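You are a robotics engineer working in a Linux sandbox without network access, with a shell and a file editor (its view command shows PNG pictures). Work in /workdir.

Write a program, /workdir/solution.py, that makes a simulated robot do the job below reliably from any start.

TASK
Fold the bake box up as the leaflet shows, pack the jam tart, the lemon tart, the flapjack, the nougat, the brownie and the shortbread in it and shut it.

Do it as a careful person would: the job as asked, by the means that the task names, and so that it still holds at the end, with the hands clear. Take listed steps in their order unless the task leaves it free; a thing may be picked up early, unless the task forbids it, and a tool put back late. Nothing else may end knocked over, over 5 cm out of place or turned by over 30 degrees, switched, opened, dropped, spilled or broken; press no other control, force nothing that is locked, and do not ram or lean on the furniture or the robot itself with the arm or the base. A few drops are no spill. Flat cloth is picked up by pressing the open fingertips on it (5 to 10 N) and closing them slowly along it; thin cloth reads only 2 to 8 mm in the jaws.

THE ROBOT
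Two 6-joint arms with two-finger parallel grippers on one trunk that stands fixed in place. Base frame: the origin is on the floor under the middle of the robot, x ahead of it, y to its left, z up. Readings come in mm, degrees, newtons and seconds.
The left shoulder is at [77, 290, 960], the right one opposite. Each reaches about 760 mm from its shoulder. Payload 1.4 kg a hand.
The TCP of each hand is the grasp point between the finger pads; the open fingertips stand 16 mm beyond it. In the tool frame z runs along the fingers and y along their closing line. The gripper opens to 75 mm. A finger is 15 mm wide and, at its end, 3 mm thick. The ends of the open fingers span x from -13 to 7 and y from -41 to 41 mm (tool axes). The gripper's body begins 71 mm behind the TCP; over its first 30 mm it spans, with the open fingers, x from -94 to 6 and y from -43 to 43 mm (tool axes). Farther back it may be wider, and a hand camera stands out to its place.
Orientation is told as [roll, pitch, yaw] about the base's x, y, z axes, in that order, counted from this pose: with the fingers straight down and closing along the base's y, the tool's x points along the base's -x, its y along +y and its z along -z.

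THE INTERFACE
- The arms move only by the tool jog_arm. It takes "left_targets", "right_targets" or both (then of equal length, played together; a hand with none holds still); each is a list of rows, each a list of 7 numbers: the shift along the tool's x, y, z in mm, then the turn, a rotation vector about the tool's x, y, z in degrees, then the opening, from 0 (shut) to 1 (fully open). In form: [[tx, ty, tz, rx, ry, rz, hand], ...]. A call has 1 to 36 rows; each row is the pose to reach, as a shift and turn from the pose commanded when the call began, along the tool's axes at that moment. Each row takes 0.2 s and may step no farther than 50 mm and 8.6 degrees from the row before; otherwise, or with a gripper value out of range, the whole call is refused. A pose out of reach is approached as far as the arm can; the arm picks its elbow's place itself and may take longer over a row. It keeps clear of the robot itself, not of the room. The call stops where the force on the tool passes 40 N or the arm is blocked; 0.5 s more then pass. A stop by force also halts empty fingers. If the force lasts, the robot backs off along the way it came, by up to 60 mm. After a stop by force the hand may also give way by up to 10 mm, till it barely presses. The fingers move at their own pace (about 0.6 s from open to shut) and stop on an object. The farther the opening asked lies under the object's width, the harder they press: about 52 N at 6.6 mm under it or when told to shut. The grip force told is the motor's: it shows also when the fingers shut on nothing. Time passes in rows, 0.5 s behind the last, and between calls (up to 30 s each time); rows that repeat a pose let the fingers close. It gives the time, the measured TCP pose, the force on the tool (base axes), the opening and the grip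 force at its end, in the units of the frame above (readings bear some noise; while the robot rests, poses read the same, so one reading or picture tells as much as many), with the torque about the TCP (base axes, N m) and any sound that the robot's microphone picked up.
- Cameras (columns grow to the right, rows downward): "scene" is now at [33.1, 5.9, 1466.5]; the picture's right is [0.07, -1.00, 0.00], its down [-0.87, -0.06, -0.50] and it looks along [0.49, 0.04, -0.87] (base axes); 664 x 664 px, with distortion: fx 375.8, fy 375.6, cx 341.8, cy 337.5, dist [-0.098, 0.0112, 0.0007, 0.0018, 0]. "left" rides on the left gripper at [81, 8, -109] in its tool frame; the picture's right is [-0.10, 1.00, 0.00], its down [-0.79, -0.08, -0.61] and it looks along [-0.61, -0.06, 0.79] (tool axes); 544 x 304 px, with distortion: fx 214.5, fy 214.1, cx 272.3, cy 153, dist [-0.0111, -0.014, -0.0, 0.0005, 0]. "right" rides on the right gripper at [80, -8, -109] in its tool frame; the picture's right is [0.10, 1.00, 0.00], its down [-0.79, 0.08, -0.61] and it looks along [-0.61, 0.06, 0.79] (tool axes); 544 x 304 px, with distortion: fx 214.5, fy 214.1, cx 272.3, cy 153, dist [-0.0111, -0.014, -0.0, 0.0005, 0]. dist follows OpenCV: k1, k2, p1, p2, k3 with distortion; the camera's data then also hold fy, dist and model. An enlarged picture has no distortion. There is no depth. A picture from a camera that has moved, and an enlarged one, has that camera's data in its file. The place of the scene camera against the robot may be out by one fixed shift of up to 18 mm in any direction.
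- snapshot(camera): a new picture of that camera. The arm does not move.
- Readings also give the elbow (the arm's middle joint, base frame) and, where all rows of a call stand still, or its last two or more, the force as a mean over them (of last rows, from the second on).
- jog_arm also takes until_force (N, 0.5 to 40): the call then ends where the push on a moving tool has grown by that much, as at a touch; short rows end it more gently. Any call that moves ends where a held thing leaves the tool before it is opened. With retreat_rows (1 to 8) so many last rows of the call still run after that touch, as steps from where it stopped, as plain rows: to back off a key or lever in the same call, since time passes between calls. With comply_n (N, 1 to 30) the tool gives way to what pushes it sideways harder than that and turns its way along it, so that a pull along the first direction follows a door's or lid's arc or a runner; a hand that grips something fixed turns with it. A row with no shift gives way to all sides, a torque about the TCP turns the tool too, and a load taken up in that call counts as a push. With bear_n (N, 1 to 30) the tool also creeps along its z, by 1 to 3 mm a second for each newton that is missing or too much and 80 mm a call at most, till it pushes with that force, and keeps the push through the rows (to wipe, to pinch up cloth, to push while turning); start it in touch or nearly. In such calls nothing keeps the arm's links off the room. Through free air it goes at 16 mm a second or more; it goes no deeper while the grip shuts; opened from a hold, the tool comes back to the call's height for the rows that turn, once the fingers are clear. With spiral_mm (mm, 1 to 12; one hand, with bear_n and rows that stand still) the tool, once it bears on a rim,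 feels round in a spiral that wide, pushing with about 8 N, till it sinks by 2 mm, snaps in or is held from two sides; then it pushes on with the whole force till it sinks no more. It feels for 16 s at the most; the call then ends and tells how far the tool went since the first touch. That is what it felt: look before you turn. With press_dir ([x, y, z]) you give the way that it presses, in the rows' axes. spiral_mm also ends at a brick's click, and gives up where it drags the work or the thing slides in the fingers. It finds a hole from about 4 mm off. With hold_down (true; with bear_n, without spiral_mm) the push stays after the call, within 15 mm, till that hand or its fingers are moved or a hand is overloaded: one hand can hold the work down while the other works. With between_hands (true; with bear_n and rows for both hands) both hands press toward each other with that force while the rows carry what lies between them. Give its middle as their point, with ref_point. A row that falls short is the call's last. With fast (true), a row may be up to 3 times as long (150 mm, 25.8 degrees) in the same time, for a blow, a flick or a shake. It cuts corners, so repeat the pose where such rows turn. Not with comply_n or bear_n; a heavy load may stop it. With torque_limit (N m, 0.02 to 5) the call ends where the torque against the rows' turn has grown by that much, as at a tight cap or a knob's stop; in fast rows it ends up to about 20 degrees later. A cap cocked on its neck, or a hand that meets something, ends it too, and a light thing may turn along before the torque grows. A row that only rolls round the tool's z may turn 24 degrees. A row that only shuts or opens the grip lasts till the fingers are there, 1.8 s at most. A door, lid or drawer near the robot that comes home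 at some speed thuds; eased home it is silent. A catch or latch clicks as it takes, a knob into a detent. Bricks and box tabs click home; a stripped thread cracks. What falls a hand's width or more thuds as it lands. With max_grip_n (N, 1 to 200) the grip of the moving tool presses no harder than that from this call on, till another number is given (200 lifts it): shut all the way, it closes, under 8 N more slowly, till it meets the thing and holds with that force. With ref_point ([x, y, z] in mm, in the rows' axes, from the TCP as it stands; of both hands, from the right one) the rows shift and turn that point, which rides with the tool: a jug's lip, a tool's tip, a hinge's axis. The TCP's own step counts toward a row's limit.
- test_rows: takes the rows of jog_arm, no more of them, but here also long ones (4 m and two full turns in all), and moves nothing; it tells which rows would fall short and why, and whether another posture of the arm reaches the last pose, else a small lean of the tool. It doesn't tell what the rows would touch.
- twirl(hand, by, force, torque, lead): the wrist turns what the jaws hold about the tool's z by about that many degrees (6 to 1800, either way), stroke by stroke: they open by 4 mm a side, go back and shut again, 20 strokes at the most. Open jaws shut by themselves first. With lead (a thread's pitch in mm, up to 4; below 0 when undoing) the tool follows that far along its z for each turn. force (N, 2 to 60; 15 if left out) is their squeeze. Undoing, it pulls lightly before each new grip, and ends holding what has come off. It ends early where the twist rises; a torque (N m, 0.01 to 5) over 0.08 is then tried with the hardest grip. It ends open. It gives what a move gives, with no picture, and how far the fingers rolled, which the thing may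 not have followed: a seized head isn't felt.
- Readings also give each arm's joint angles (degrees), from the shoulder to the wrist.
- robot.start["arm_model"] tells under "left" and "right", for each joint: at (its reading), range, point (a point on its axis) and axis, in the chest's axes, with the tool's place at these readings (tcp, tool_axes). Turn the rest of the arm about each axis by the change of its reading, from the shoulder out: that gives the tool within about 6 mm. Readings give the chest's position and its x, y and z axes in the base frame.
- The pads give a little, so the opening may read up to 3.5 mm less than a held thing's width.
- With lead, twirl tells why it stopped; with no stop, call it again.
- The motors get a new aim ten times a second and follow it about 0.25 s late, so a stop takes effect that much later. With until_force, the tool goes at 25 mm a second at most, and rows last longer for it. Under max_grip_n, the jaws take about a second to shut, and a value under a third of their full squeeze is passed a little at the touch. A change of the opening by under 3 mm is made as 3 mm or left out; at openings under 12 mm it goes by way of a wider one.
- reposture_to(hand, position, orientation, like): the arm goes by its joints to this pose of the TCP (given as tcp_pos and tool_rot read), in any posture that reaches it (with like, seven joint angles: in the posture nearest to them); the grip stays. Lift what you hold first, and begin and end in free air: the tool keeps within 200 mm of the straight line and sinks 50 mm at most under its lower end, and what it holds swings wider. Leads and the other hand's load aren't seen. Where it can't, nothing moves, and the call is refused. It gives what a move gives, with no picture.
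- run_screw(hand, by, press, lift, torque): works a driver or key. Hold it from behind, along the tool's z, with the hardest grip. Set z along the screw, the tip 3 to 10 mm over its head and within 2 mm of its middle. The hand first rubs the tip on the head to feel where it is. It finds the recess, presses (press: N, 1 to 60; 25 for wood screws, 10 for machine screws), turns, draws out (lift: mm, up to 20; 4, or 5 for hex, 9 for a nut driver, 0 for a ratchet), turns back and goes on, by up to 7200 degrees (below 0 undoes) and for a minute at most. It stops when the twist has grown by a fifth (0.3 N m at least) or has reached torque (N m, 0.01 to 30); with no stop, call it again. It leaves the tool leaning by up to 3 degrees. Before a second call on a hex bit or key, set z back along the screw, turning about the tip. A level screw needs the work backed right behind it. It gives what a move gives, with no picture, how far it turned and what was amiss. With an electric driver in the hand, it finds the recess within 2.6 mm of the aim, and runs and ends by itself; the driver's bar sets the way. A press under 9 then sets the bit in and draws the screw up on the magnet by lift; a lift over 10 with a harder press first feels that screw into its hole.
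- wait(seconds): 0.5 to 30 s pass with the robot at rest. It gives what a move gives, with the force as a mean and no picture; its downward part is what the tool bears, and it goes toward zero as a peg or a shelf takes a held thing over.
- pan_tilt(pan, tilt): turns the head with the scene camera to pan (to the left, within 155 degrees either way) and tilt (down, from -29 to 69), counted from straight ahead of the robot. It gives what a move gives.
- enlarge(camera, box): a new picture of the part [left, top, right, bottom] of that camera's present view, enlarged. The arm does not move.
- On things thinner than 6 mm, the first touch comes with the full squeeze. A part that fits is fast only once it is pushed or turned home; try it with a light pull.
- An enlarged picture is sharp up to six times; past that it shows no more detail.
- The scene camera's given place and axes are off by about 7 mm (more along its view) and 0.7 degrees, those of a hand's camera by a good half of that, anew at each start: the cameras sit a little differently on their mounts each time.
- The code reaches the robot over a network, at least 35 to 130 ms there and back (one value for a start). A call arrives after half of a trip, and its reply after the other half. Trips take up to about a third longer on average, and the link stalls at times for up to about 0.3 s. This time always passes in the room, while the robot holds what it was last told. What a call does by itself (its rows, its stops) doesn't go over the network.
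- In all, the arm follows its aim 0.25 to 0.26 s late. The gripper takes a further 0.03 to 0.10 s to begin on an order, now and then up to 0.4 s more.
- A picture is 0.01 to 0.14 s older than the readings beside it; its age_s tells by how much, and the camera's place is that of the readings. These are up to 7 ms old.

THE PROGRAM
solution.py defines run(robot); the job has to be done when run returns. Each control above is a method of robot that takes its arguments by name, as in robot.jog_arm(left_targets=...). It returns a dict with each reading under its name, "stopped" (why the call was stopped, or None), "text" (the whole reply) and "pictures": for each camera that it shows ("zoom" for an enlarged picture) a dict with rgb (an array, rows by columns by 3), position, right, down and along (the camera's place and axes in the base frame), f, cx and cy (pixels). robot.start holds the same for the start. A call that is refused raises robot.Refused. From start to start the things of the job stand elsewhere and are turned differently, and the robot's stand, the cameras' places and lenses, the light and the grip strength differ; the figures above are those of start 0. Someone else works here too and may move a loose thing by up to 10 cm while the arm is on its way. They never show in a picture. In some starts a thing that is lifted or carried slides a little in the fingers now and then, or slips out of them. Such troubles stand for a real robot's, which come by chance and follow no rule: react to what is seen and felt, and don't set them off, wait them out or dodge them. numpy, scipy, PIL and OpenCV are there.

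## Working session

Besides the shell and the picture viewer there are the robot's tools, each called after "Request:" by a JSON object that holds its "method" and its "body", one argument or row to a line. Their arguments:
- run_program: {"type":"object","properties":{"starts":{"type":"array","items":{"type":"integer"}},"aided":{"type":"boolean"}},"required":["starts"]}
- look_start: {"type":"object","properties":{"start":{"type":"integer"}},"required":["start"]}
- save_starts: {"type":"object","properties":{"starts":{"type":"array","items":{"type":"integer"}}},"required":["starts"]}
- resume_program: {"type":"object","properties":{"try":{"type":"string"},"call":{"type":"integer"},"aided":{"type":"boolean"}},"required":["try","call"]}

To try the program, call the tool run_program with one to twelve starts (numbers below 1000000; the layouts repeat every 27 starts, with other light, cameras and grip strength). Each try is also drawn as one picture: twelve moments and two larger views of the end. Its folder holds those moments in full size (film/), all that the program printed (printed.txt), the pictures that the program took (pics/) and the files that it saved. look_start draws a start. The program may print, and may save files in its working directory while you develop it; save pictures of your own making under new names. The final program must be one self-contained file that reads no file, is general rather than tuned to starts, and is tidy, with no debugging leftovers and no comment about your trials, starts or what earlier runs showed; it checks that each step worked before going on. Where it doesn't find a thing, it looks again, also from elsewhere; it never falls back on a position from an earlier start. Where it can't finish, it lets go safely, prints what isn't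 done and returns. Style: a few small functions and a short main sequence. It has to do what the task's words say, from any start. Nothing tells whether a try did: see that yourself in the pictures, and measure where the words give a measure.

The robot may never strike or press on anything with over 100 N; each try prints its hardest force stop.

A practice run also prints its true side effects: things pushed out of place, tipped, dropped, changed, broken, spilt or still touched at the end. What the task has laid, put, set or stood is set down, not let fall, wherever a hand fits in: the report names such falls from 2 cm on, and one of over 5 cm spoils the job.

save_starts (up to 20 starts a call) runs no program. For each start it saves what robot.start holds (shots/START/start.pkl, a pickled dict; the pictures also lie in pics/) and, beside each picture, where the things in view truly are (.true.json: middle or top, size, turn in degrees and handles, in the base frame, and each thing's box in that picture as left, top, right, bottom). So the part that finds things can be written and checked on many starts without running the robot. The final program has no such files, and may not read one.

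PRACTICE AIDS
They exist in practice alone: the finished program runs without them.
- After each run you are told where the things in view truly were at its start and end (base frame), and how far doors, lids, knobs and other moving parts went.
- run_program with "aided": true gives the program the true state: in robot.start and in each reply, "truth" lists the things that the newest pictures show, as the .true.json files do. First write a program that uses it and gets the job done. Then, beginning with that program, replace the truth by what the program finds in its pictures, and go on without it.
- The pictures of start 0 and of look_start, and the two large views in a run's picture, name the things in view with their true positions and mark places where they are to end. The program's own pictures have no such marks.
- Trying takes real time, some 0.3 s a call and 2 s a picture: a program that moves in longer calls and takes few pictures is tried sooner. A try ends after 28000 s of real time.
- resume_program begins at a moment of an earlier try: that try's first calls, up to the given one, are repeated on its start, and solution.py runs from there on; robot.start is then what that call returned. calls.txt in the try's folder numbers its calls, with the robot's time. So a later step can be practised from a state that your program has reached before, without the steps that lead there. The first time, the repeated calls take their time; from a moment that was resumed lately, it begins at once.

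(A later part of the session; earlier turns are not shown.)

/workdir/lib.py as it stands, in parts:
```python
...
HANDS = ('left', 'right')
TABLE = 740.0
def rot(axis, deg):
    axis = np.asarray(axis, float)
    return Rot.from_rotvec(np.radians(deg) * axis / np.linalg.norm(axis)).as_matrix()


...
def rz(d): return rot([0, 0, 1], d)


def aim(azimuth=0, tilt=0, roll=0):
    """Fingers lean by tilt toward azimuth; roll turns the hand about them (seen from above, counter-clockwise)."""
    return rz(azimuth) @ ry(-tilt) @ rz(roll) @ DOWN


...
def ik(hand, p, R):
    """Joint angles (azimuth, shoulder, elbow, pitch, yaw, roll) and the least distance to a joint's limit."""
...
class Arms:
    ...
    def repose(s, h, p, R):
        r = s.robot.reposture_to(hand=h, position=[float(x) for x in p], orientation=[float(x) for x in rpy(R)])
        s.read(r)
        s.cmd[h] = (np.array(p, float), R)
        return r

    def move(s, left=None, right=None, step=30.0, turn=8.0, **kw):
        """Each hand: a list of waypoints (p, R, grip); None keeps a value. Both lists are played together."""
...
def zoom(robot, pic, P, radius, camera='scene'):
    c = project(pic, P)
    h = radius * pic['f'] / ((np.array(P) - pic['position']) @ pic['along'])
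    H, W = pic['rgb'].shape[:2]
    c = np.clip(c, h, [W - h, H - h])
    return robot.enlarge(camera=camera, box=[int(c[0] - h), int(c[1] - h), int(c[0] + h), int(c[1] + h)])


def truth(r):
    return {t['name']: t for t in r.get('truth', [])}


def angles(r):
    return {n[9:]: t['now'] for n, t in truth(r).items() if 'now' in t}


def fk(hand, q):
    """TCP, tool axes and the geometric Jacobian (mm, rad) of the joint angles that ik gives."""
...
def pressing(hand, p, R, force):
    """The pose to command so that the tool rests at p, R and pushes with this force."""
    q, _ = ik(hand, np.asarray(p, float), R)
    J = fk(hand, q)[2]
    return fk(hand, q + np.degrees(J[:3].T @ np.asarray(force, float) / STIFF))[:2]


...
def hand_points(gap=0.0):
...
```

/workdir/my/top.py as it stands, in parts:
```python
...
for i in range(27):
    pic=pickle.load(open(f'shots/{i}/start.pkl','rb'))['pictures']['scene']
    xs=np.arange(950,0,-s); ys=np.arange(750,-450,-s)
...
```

View /workdir/my/v.jpg

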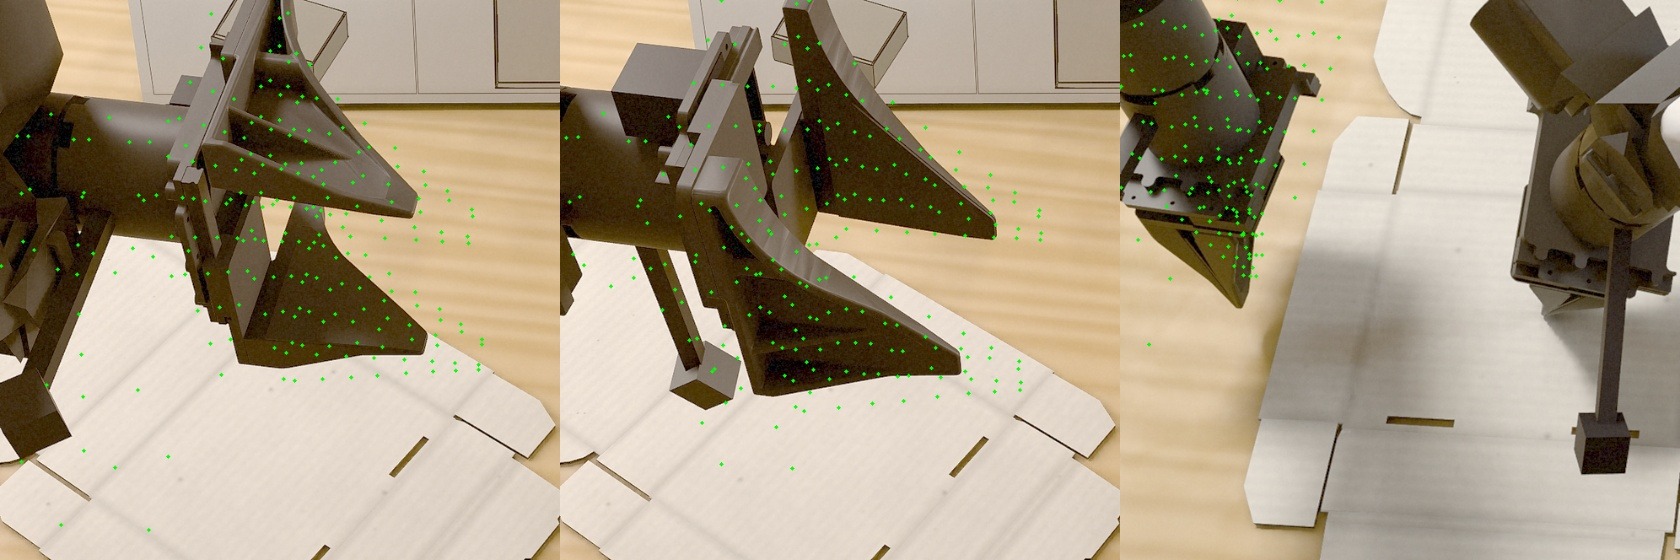

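```bash
cd /workdir; cat >> lib.py <<'EOF'


# ---------------------------------------------------------------- box model
def both(pts):
    return pts + [(-u, v) for u, v in pts[::-1]]


PANELS = {  # name: parent, point on the crease, direction away from it, outline
    'base': (None, (0, 0), (0, 0), both([(91.5, -76.5), (91.5, 76.5)])),
    'front wall': ('base', (0, -76.5), (0, -1), both([(91.5, -123.7), (91.5, -76.5)])),
    'wall top': ('front wall', (0, -123.7), (0, -1), both([(87.5, -130.4), (87.5, -123.7)])),
    'inner wall': ('wall top', (0, -130.4), (0, -1), both([(32, -174.3), (35, -177.5), (64, -177.5), (67, -174.3), (85, -174.3), (87.5, -130.4)])),
    'back wall': ('base', (0, 76.5), (0, 1), both([(91.5, 76.5), (91.5, 123.7)])),
    'lid': ('back wall', (0, 123.7), (0, 1), both([(88, 123.7), (88, 267)])),
    'lid flap': ('lid', (0, 267), (0, 1), both([(81, 267), (72, 305)]))}
for side, s in (('left', -1), ('right', 1)):
    for name, parent, at, out, pts in (
            ('side', 'base', (91.5, 0), (1, 0), [(91.5, -73.3), (138.7, -73.3), (138.7, 73.3), (91.5, 73.3)]),
            ('front ear', side + ' side', (115.7, -73.3), (0, -1), [(94.5, -132), (126, -132), (137, -111), (137, -73.3), (94.5, -73.3)]),
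            ('back ear', side + ' side', (115.7, 73.3), (0, 1), [(94.5, 73.3), (137, 73.3), (137, 107), (127, 126.5), (94.5, 126.5)]),
            ('lid wing', 'lid', (88, 195), (1, 0), [(88, 128), (95, 130), (103, 135), (115, 151), (126, 172), (126, 245), (88, 260)])):
        PANELS[side + ' ' + name] = (parent, (s * at[0], at[1]), (s * out[0], out[1]), [(s * u, v) for u, v in pts[::s]])
UP = np.array([0, 0, 1.0])


class Box:
    def __init__(s, x=0, y=0, yaw=0):
        s.pose = np.array([x, y, yaw], float)
        s.angle = {n: 0.0 for n in PANELS}

    def frame(s, name):
        parent, at, out, _ = PANELS[name]
        if parent is None:
            return rz(s.pose[2]), np.array([*s.pose[:2], TABLE + 1.4])
        R, t = s.frame(parent)
        F, h = rot(np.cross([*out, 0], UP), s.angle[name]), np.array([*at, 0.0])
        return R @ F, t + R @ (h - F @ h)

    def point(s, name, u, v, w=0):
        R, t = s.frame(name)
        return t + R @ np.array([u, v, w], float)

    def at(s, u, v, z=0):
        return s.point('base', u, v, z - 1.4)

    def crease(s, name, along=0):
        parent, at, out, _ = PANELS[name]
        R, t = s.frame(parent)
        return t + R @ (np.array([*at, 0.0]) + along * np.abs(np.cross([*out, 0], UP))), R @ np.array([*out, 0.0]), R[:, 2]

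    def cloud(s):
        pts = []
        for n, (_, _, _, poly) in PANELS.items():
            R, t = s.frame(n)
            P = np.c_[poly, np.zeros(len(poly))] @ R.T + t
            for a, b in zip(P, np.roll(P, 1, 0)):
                pts += list(np.linspace(a, b, 2 + int(np.linalg.norm(a - b) / 8)))
        pts = np.array(pts)
        return pts[pts[:, 2] > TABLE + 8]


# ---------------------------------------------------------------- planning
from scipy.spatial import cKDTree
TIP = np.array([-2, 0, 15.0])
PARK = {'left': ([230, 470, 990], aim(20, 0, 0)), 'right': ([230, -400, 990], aim(-15, 0, 0))}


def margin(h, poses):
    return min(ik(h, p, R)[1] for p, R in poses)


def body(poses, gap=0):
    H = hand_points(gap)
    return np.vstack([H @ R.T + p for p, R in poses])


def apart(a, b):
    return cKDTree(a).query(b)[0].min() if len(a) and len(b) else 1e3


def facing(h, d, tilt, tips, tip=TIP, leans=range(-30, 31, 5), signs=(-1, 1)):
    """The orientation that closes along d, leans toward it by tilt and reaches all these fingertip places best."""
    az = np.degrees(np.arctan2(d[1], d[0]))
    best = []
    for sign in signs:
        for lean in leans:
            R = rot(d, lean) @ aim(az, tilt, 90 * sign)
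            m = margin(h, [(p - R @ tip, R) for p in tips])
            best.append((min(m, 25) - 0.25 * abs(lean) - 100 * (m < 8), m, lean, sign, R))
    b = max(best, key=lambda b: b[0])
    print('  facing', h, 'margin %.0f lean %d sign %d' % b[1:4])
    return b[4]


def travel(A, h, p, R, grip=None, height=130):
    """Up, across by the joints, and down to p."""
    p0, R0 = A.cmd[h]
    p = np.array(p, float)
    def over(p, R):
        c = p + max(0, TABLE + height - p[2]) * UP
        home = np.array([60, 300 if h == 'left' else -300, c[2]])
        while ik(h, c, R)[1] < 3 and np.linalg.norm(c - home) > 300:
            c = c + 10 * (home - c) / np.linalg.norm(home - c)
        return c
    a, b = over(p0, R0), over(p, R)
    qa, qb = ik(h, a, R0)[0], ik(h, b, R)[0]
    n = int(np.abs(qa - qb).max() / 5) + 2
    way = [(p0 + min(45, a[2] - p0[2]) * UP, R0), (a, R0)]
    for t in np.linspace(0, 1, n)[1:]:
        c, Rc = fk(h, qa + t * (qb - qa))[:2]
        way.append((c + max(0, min(a[2], b[2]) - c[2]) * UP, Rc, grip))
    return A.move(**{h: way + [(p + min(45, b[2] - p[2]) * UP, R), (p, R)]}, step=40)


def park(A, *hands):
    for h in hands:
        travel(A, h, *PARK[h])


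def hold(A, h, box, spots, avoid, force=(0, 0, -16)):
    """Presses the card down at the best of these spots, clear of the other hand's way."""
    walls, tree, best = box.cloud(), cKDTree(avoid), []
    home = np.array([60, 300 if h == 'left' else -300])
    H = hand_points(0)
    for k, spot in enumerate(spots):
        az0 = np.degrees(np.arctan2(*(spot[:2] - home)[::-1]))
        for az in az0 + np.arange(-90, 91, 30):
            for tilt in (10, 20, 30, 40):
                for roll in (-135, -90, -45, 0, 45, 90, 135):
                    R = aim(az, tilt, roll)
                    p = spot - R @ TIP
                    m = ik(h, p, R)[1]
                    if m < 12: continue
                    pts = H @ R.T + p
                    c, w = tree.query(pts)[0].min(), min(apart(walls, pts), pts[H[:, 2] < -40, 2].min() - TABLE)
                    best.append((min(m, 25) + min(c, 50) + 2 * min(w, 22) - 0.15 * tilt - 2 * k, m, c, w, k, az - az0, tilt, roll, p, R))
    for b in sorted(best, key=lambda b: -b[0]):
        p, R = b[-2:]
        if ik(h, *pressing(h, p, R, force))[1] > 3: break
    print('  hold', h, 'margin %.0f clear %.0f walls %.0f spot %d az %.0f tilt %d roll %d' % b[1:8])
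    travel(A, h, p + 25 * UP, R, 0)
    A.move(**{h: [(p - 2 * UP, R), pressing(h, p, R, force)]}, step=10)
    return p, R


def let_go(A, h, p, R):
    A.move(**{h: [(p, R), (p + 30 * UP, R)]}, step=12)


def polar(o, n, a):
    return o * np.cos(np.radians(a)) + n * np.sin(np.radians(a))


def pry(A, h, H, o, L, R, N, f, top, rep=None):
    """Lifts a flat flap by friction on its edge, L from the crease H."""
    tip = np.array([-2, 39 * np.sign(R[:, 1] @ o), 15.0])
    E = H + L * o; E[2] = TABLE
    at = lambda p, F=(0, 0, 0): pressing(h, p - R @ tip, R, F)
    travel(A, h, *at(E + 9 * o + 25 * UP), 1)
    A.move(**{h: [at(E + 9 * o + 5 * UP), at(E + 7 * o, -2 * UP)]}, step=10)
    A.move(**{h: [at(E - 3 * o, -N * o - 2 * UP), at(E - 3 * o, -N * o - UP)]}, step=6)
    off = A.pos[h] + A.R[h] @ tip - E
    print('  pry contact s %.1f z %.1f' % (off @ o, off[2]))
    H0 = E + (off @ o - L) * o
    def arc(a, k=1):
        return at(H0 + L * polar(o, UP, a), k * (-N * polar(o, UP, a) + (1 + f * min(a / 28, 1)) * polar(o, UP, a + 90) + UP))
    A.move(**{h: [arc(0), arc(6)]}, step=1.5)
    A.move(**{h: [arc(a) for a in np.linspace(6, top, 5)[1:]]}, step=2.5)
    if rep: rep()
    here = A.pos[h] + A.R[h] @ tip
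    A.move(**{h: [at(here + 12 * polar(o, UP, top)), at(here + 12 * polar(o, UP, top) + 20 * UP + 10 * o)]}, step=10)


def sweep_way(H, o, n, L, a0, a1, k=12, tilt=0):
    way = []
    for a in np.linspace(a0, a1, int(abs(a1 - a0) / 8) + 2):
        e, t = polar(o, n, a), polar(o, n, a + 90)
        p = H + L * e - k * polar(o, n, max(a, 90 - tilt)) - 5 * t
        p[2] = max(p[2], TABLE + 3)
        way.append((p, t))
    return way
EOF
cat > solution.py <<'EOF'
import sys,time
sys.path.insert(0,'/workdir')
from lib import *
def upd(A,box):
    t=truth(A.last)
    if 'bake box' in t: box.pose[:]=[*t['bake box']['centre'][:2],t['bake box']['yaw']]
    box.angle.update(angles(A.last))
def rep(A,box,tag,*names):
    upd(A,box); an=angles(A.last); print(tag,box.pose,[an.get(n) for n in names],flush=True)
def flap(A,box,name,h,g,L,spots,over,N=9,f=3.5):
    H,o,n=box.crease(name)
    way=sweep_way(H,o,n,L,5,over,tilt=10)
    R1=facing(h,-o,7,[H+(L-39)*o,H+(L-60)*o+35*UP]); R2=facing(h,-o,20,[way[0][0],way[-1][0]])
    avoid=np.vstack([body([(H+(L-39)*o+20*UP,R1),(H+(L-60)*o+50*UP,R1)],75),body([(p-R2@TIP,R2) for p,_ in way[::4]+way[-1:]])])
    held=hold(A,g,box,spots,avoid,-18*UP+2*o)
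    for i in range(3):
        pry(A,h,H,o,L,R1,N+i,f,52,lambda:rep(A,box,'top',name)); rep(A,box,'pried',name)
        if box.angle[name]>8: break
    A.move(**{h:[(H+(L+15)*o+40*UP-R2@TIP,R2,0),(H+(L+10)*o+3*UP-R2@TIP,R2,0)]},step=20)
    A.move(**{h:[pressing(h,p-R2@TIP,R2,4.5*t*min(1,i/3)) for i,(p,t) in enumerate(way)]},step=8); rep(A,box,'over',name)
    A.move(**{h:[(p-R2@TIP,R2) for p,t in way[::-1][:8]]+[(way[-8][0]+40*UP+10*o-R2@TIP,R2)]},step=12); rep(A,box,'rest',name)
    park(A,h); let_go(A,g,*held); park(A,g); rep(A,box,'parked',name)
def ear(A,box,name,h,g,spots,over):
    H,o,n=box.crease(name); H=H.copy(); H[2]=TABLE+20
    way=[(H+38*polar(o,n,a)-5*polar(o,n,a+90),polar(o,n,a+90)) for a in np.linspace(-25,over,16)]
    R=facing(h,n,0,[way[0][0],way[8][0],way[-1][0]])
    held=hold(A,g,box,spots,body([(p-R@TIP,R) for p,_ in way[::3]]),-10*UP)
    travel(A,h,way[0][0]-R@TIP,R,0)
    A.move(**{h:[pressing(h,p-R@TIP,R,1.3*t*min(1,i/4)) for i,(p,t) in enumerate(way)]},step=8); rep(A,box,'over',name)
    A.move(**{h:[(p-R@TIP,R) for p,t in way[::-1][:7]]+[(way[-7][0]+50*UP-R@TIP,R)]},step=12); rep(A,box,'rest',name,name.split()[0]+' side')
    park(A,h); let_go(A,g,*held); park(A,g)
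def run(robot):
    t0=time.time()
    A=Arms(robot); sc=robot.start['pictures']['scene']; box=Box()
    for h in HANDS: A.repose(h,*PARK[h])
    upd(A,box)
    flap(A,box,'left side','left','right',47.2,[box.at(u,0,2) for u in (20,35,50,65)],126)
    flap(A,box,'right side','right','left',47.2,[box.at(-u,0,2) for u in (20,35,50)],126)
    zoom(robot,sc,box.at(0,0,20),170)
    ear(A,box,'left front ear','left','right',[box.at(u,v,2) for u,v in ((30,40),(40,100),(50,150))],122)
    ear(A,box,'left back ear','left','right',[box.at(u,v,2) for u,v in ((30,-40),(40,-100),(50,-150))],128)
    zoom(robot,sc,box.at(0,0,20),170)
    ear(A,box,'right front ear','right','left',[box.at(-u,v,2) for u,v in ((30,40),(40,100),(50,150))],122)
    ear(A,box,'right back ear','right','left',[box.at(-u,v,2) for u,v in ((30,-40),(40,-100),(50,-150))],128)
    zoom(robot,sc,box.at(0,0,20),170); print(time.time()-t0)
EOF
```

```text
(no output)
```

Request:
{"method": "run_program", "body": {
  "starts": [18],
  "aided": true
}}

```text
start 18: the program ran to its end; ended at 244 s after 73 calls; force stops 0; side effects: none; picture: runs/013_start18/film.png
truly, at the start (base frame, mm): bake box middle [405.0, 189.0, 741.0], turned -89.0 degrees; jam tart middle [385.0, -54.0, 752.0], turned -176.0 degrees; bake box inside top [407.0, 189.0, 743.0], turned -89.0 degrees; lemon tart middle [309.0, -53.0, 752.0], turned 172.0 degrees; flapjack middle [384.0, -129.0, 753.0], turned -177.0 degrees; nougat middle [308.0, -128.0, 754.0], turned 176.0 degrees; brownie middle [383.0, -204.0, 754.0], turned -173.0 degrees; shortbread middle [307.0, -203.0, 752.0], turned 174.0 degrees; baking tray middle [346.0, -129.0, 744.0], turned 179.0 degrees; bake box right front ear middle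 [304.0, 72.0, 741.0], turned to -0.0 degrees (shut 90.0, open 0.0); bake box front wall middle [305.0, 187.0, 741.0], turned to -0.0 degrees (shut 90.0, open 0.0); bake box right side middle [407.0, 73.0, 741.0], turned to 0.0 degrees (shut 90.0, open 0.0); bake box wall top middle [278.0, 186.0, 741.0], turned to -0.0 degrees (shut 90.0, open 0.0); bake box inner wall middle [251.0, 186.0, 741.0], turned to 0.0 degrees (shut 90.0, open 0.0); bake box right back ear middle [507.0, 75.0, 741.0], turned to 0.0 degrees (shut 90.0, open 0.0); bake box left front ear middle [300.0, 302.0, 741.0], turned to -0.0 degrees (shut 90.0, open 0.0)
truly, at the end (base frame, mm): bake box middle [402.0, 187.0, 742.0], turned -88.0 degrees; jam tart middle [385.0, -54.0, 752.0], turned -176.0 degrees; bake box inside top [404.0, 187.0, 743.0], turned -88.0 degrees; lemon tart middle [309.0, -53.0, 752.0], turned 172.0 degrees; flapjack middle [384.0, -129.0, 753.0], turned -177.0 degrees; nougat middle [308.0, -128.0, 754.0], turned 176.0 degrees; brownie middle [383.0, -204.0, 754.0], turned -173.0 degrees; shortbread middle [307.0, -203.0, 752.0], turned 174.0 degrees; bake box inner wall middle [249.0, 181.0, 742.0], turned to 0.1 degrees (shut 90.0, open 0.0); bake box wall top middle [275.0, 182.0, 742.0], turned to -0.0 degrees (shut 90.0, open 0.0); bake box front wall middle [302.0, 183.0, 742.0], turned to 0.1 degrees (shut 90.0, open 0.0); bake box left front ear middle [295.0, 288.0, 760.0], turned to 1.1 degrees (shut 90.0, open 0.0); bake box right front ear middle [304.0, 75.0, 758.0], turned to -1.5 degrees (shut 90.0, open 0.0); bake box left side middle [398.0, 293.0, 761.0], turned to 52.4 degrees (shut 90.0, open 0.0); bake box right side middle [407.0, 80.0, 759.0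], turned to 46.9 degrees (shut 90.0, open 0.0); bake box left back ear middle [479.0, 276.0, 776.0], turned to 73.3 degrees (shut 90.0, open 0.0)
truly, parts that move: bake box right front ear turns from 90 (shut) to 0 (open) degrees: -0 at the start, -1.5 to -0 on the way, -1.5 at the end; bake box front wall turns from 90 (shut) to 0 (open) degrees: -0 at the start, -0 to 0.8 on the way, 0.1 at the end; bake box right side turns from 90 (shut) to 0 (open) degrees: 0 at the start, 0 to 125.7 on the way, 46.9 at the end; bake box wall top turns from 90 (shut) to 0 (open) degrees: -0 at the start, -0 to -0 on the way, -0 at the end; bake box inner wall turns from 90 (shut) to 0 (open) degrees: 0 at the start, 0 to 0.1 on the way, 0.1 at the end; bake box right back ear turns from 90 (shut) to 0 (open) degrees: 0 at the start, 0 to 0 on the way, 0 at the end; bake box left front ear turns from 90 (shut) to 0 (open) degrees: -0 at the start, -0.5 to 1.5 on the way, 1.1 at the end; bake box left side turns from 90 (shut) to 0 (open) degrees: 0 at the start, 0 to 114.6 on the way, 52.4 at the end
  facing left margin 46 lean 0 sign 1
  facing left margin 47 lean 0 sign 1
  hold right margin 32 clear 59 walls 33 spot 0 az 0 tilt 40 roll -90
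  pry contact s -5.1 z 0.6
top [405. 188. -89.] [39.7]
pried [405. 188. -89.] [14.8]
over [405. 188. -89.] [114.6]
rest [405. 188. -89.] [57.5]
parked [404. 188. -89.] [57.4]
  facing right margin 32 lean -10 sign -1
  facing right margin 36 lean 0 sign -1
  hold left margin 48 clear 51 walls 24 spot 2 az -90 tilt 20 roll 90
  pry contact s 1.1 z 3.2
top [404. 188. -89.] [21.6]
pried [404. 188. -89.] [5.3]
  pry contact s 0.1 z 3.4
top [404. 189. -89.] [37.2]
pried [404. 189. -89.] [14.9]
over [404. 189. -89.] [125.7]
rest [404. 189. -89.] [63.8]
parked [404. 189. -89.] [None]
  facing left margin 42 lean 0 sign 1
  hold right margin 29 clear 35 walls 21 spot 1 az 30 tilt 40 roll 0
over [404. 187. -88.] [1.5]
rest [402. 185. -87.] [1.1, 57.5]
  facing left margin 30 lean 0 sign 1
  hold right margin 33 clear 58 walls 31 spot 0 az 0 tilt 10 roll -90
over [402. 185. -87.] [145.4]
rest [402. 185. -87.] [73.4, 52.4]
  facing right margin 28 lean -10 sign -1
  hold left margin 29 clear 61 walls 29 spot 2 az -90 tilt 10 roll 0
over [402. 187. -88.] [-1.5]
rest [402. 187. -88.] [-1.5, None]
  facing right margin 3 lean -30 sign 1
  hold left margin 24 clear 55 walls 36 spot 2 az 90 tilt 10 roll 0
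over [402. 187. -88.] [0.0]
rest [402. 187. -88.] [None, 46.9]
386.39295196533203
```

```bash
cd /workdir; ./mont.py -1 -w 450
```

```text
/workdir/runs/013_start18 3
```

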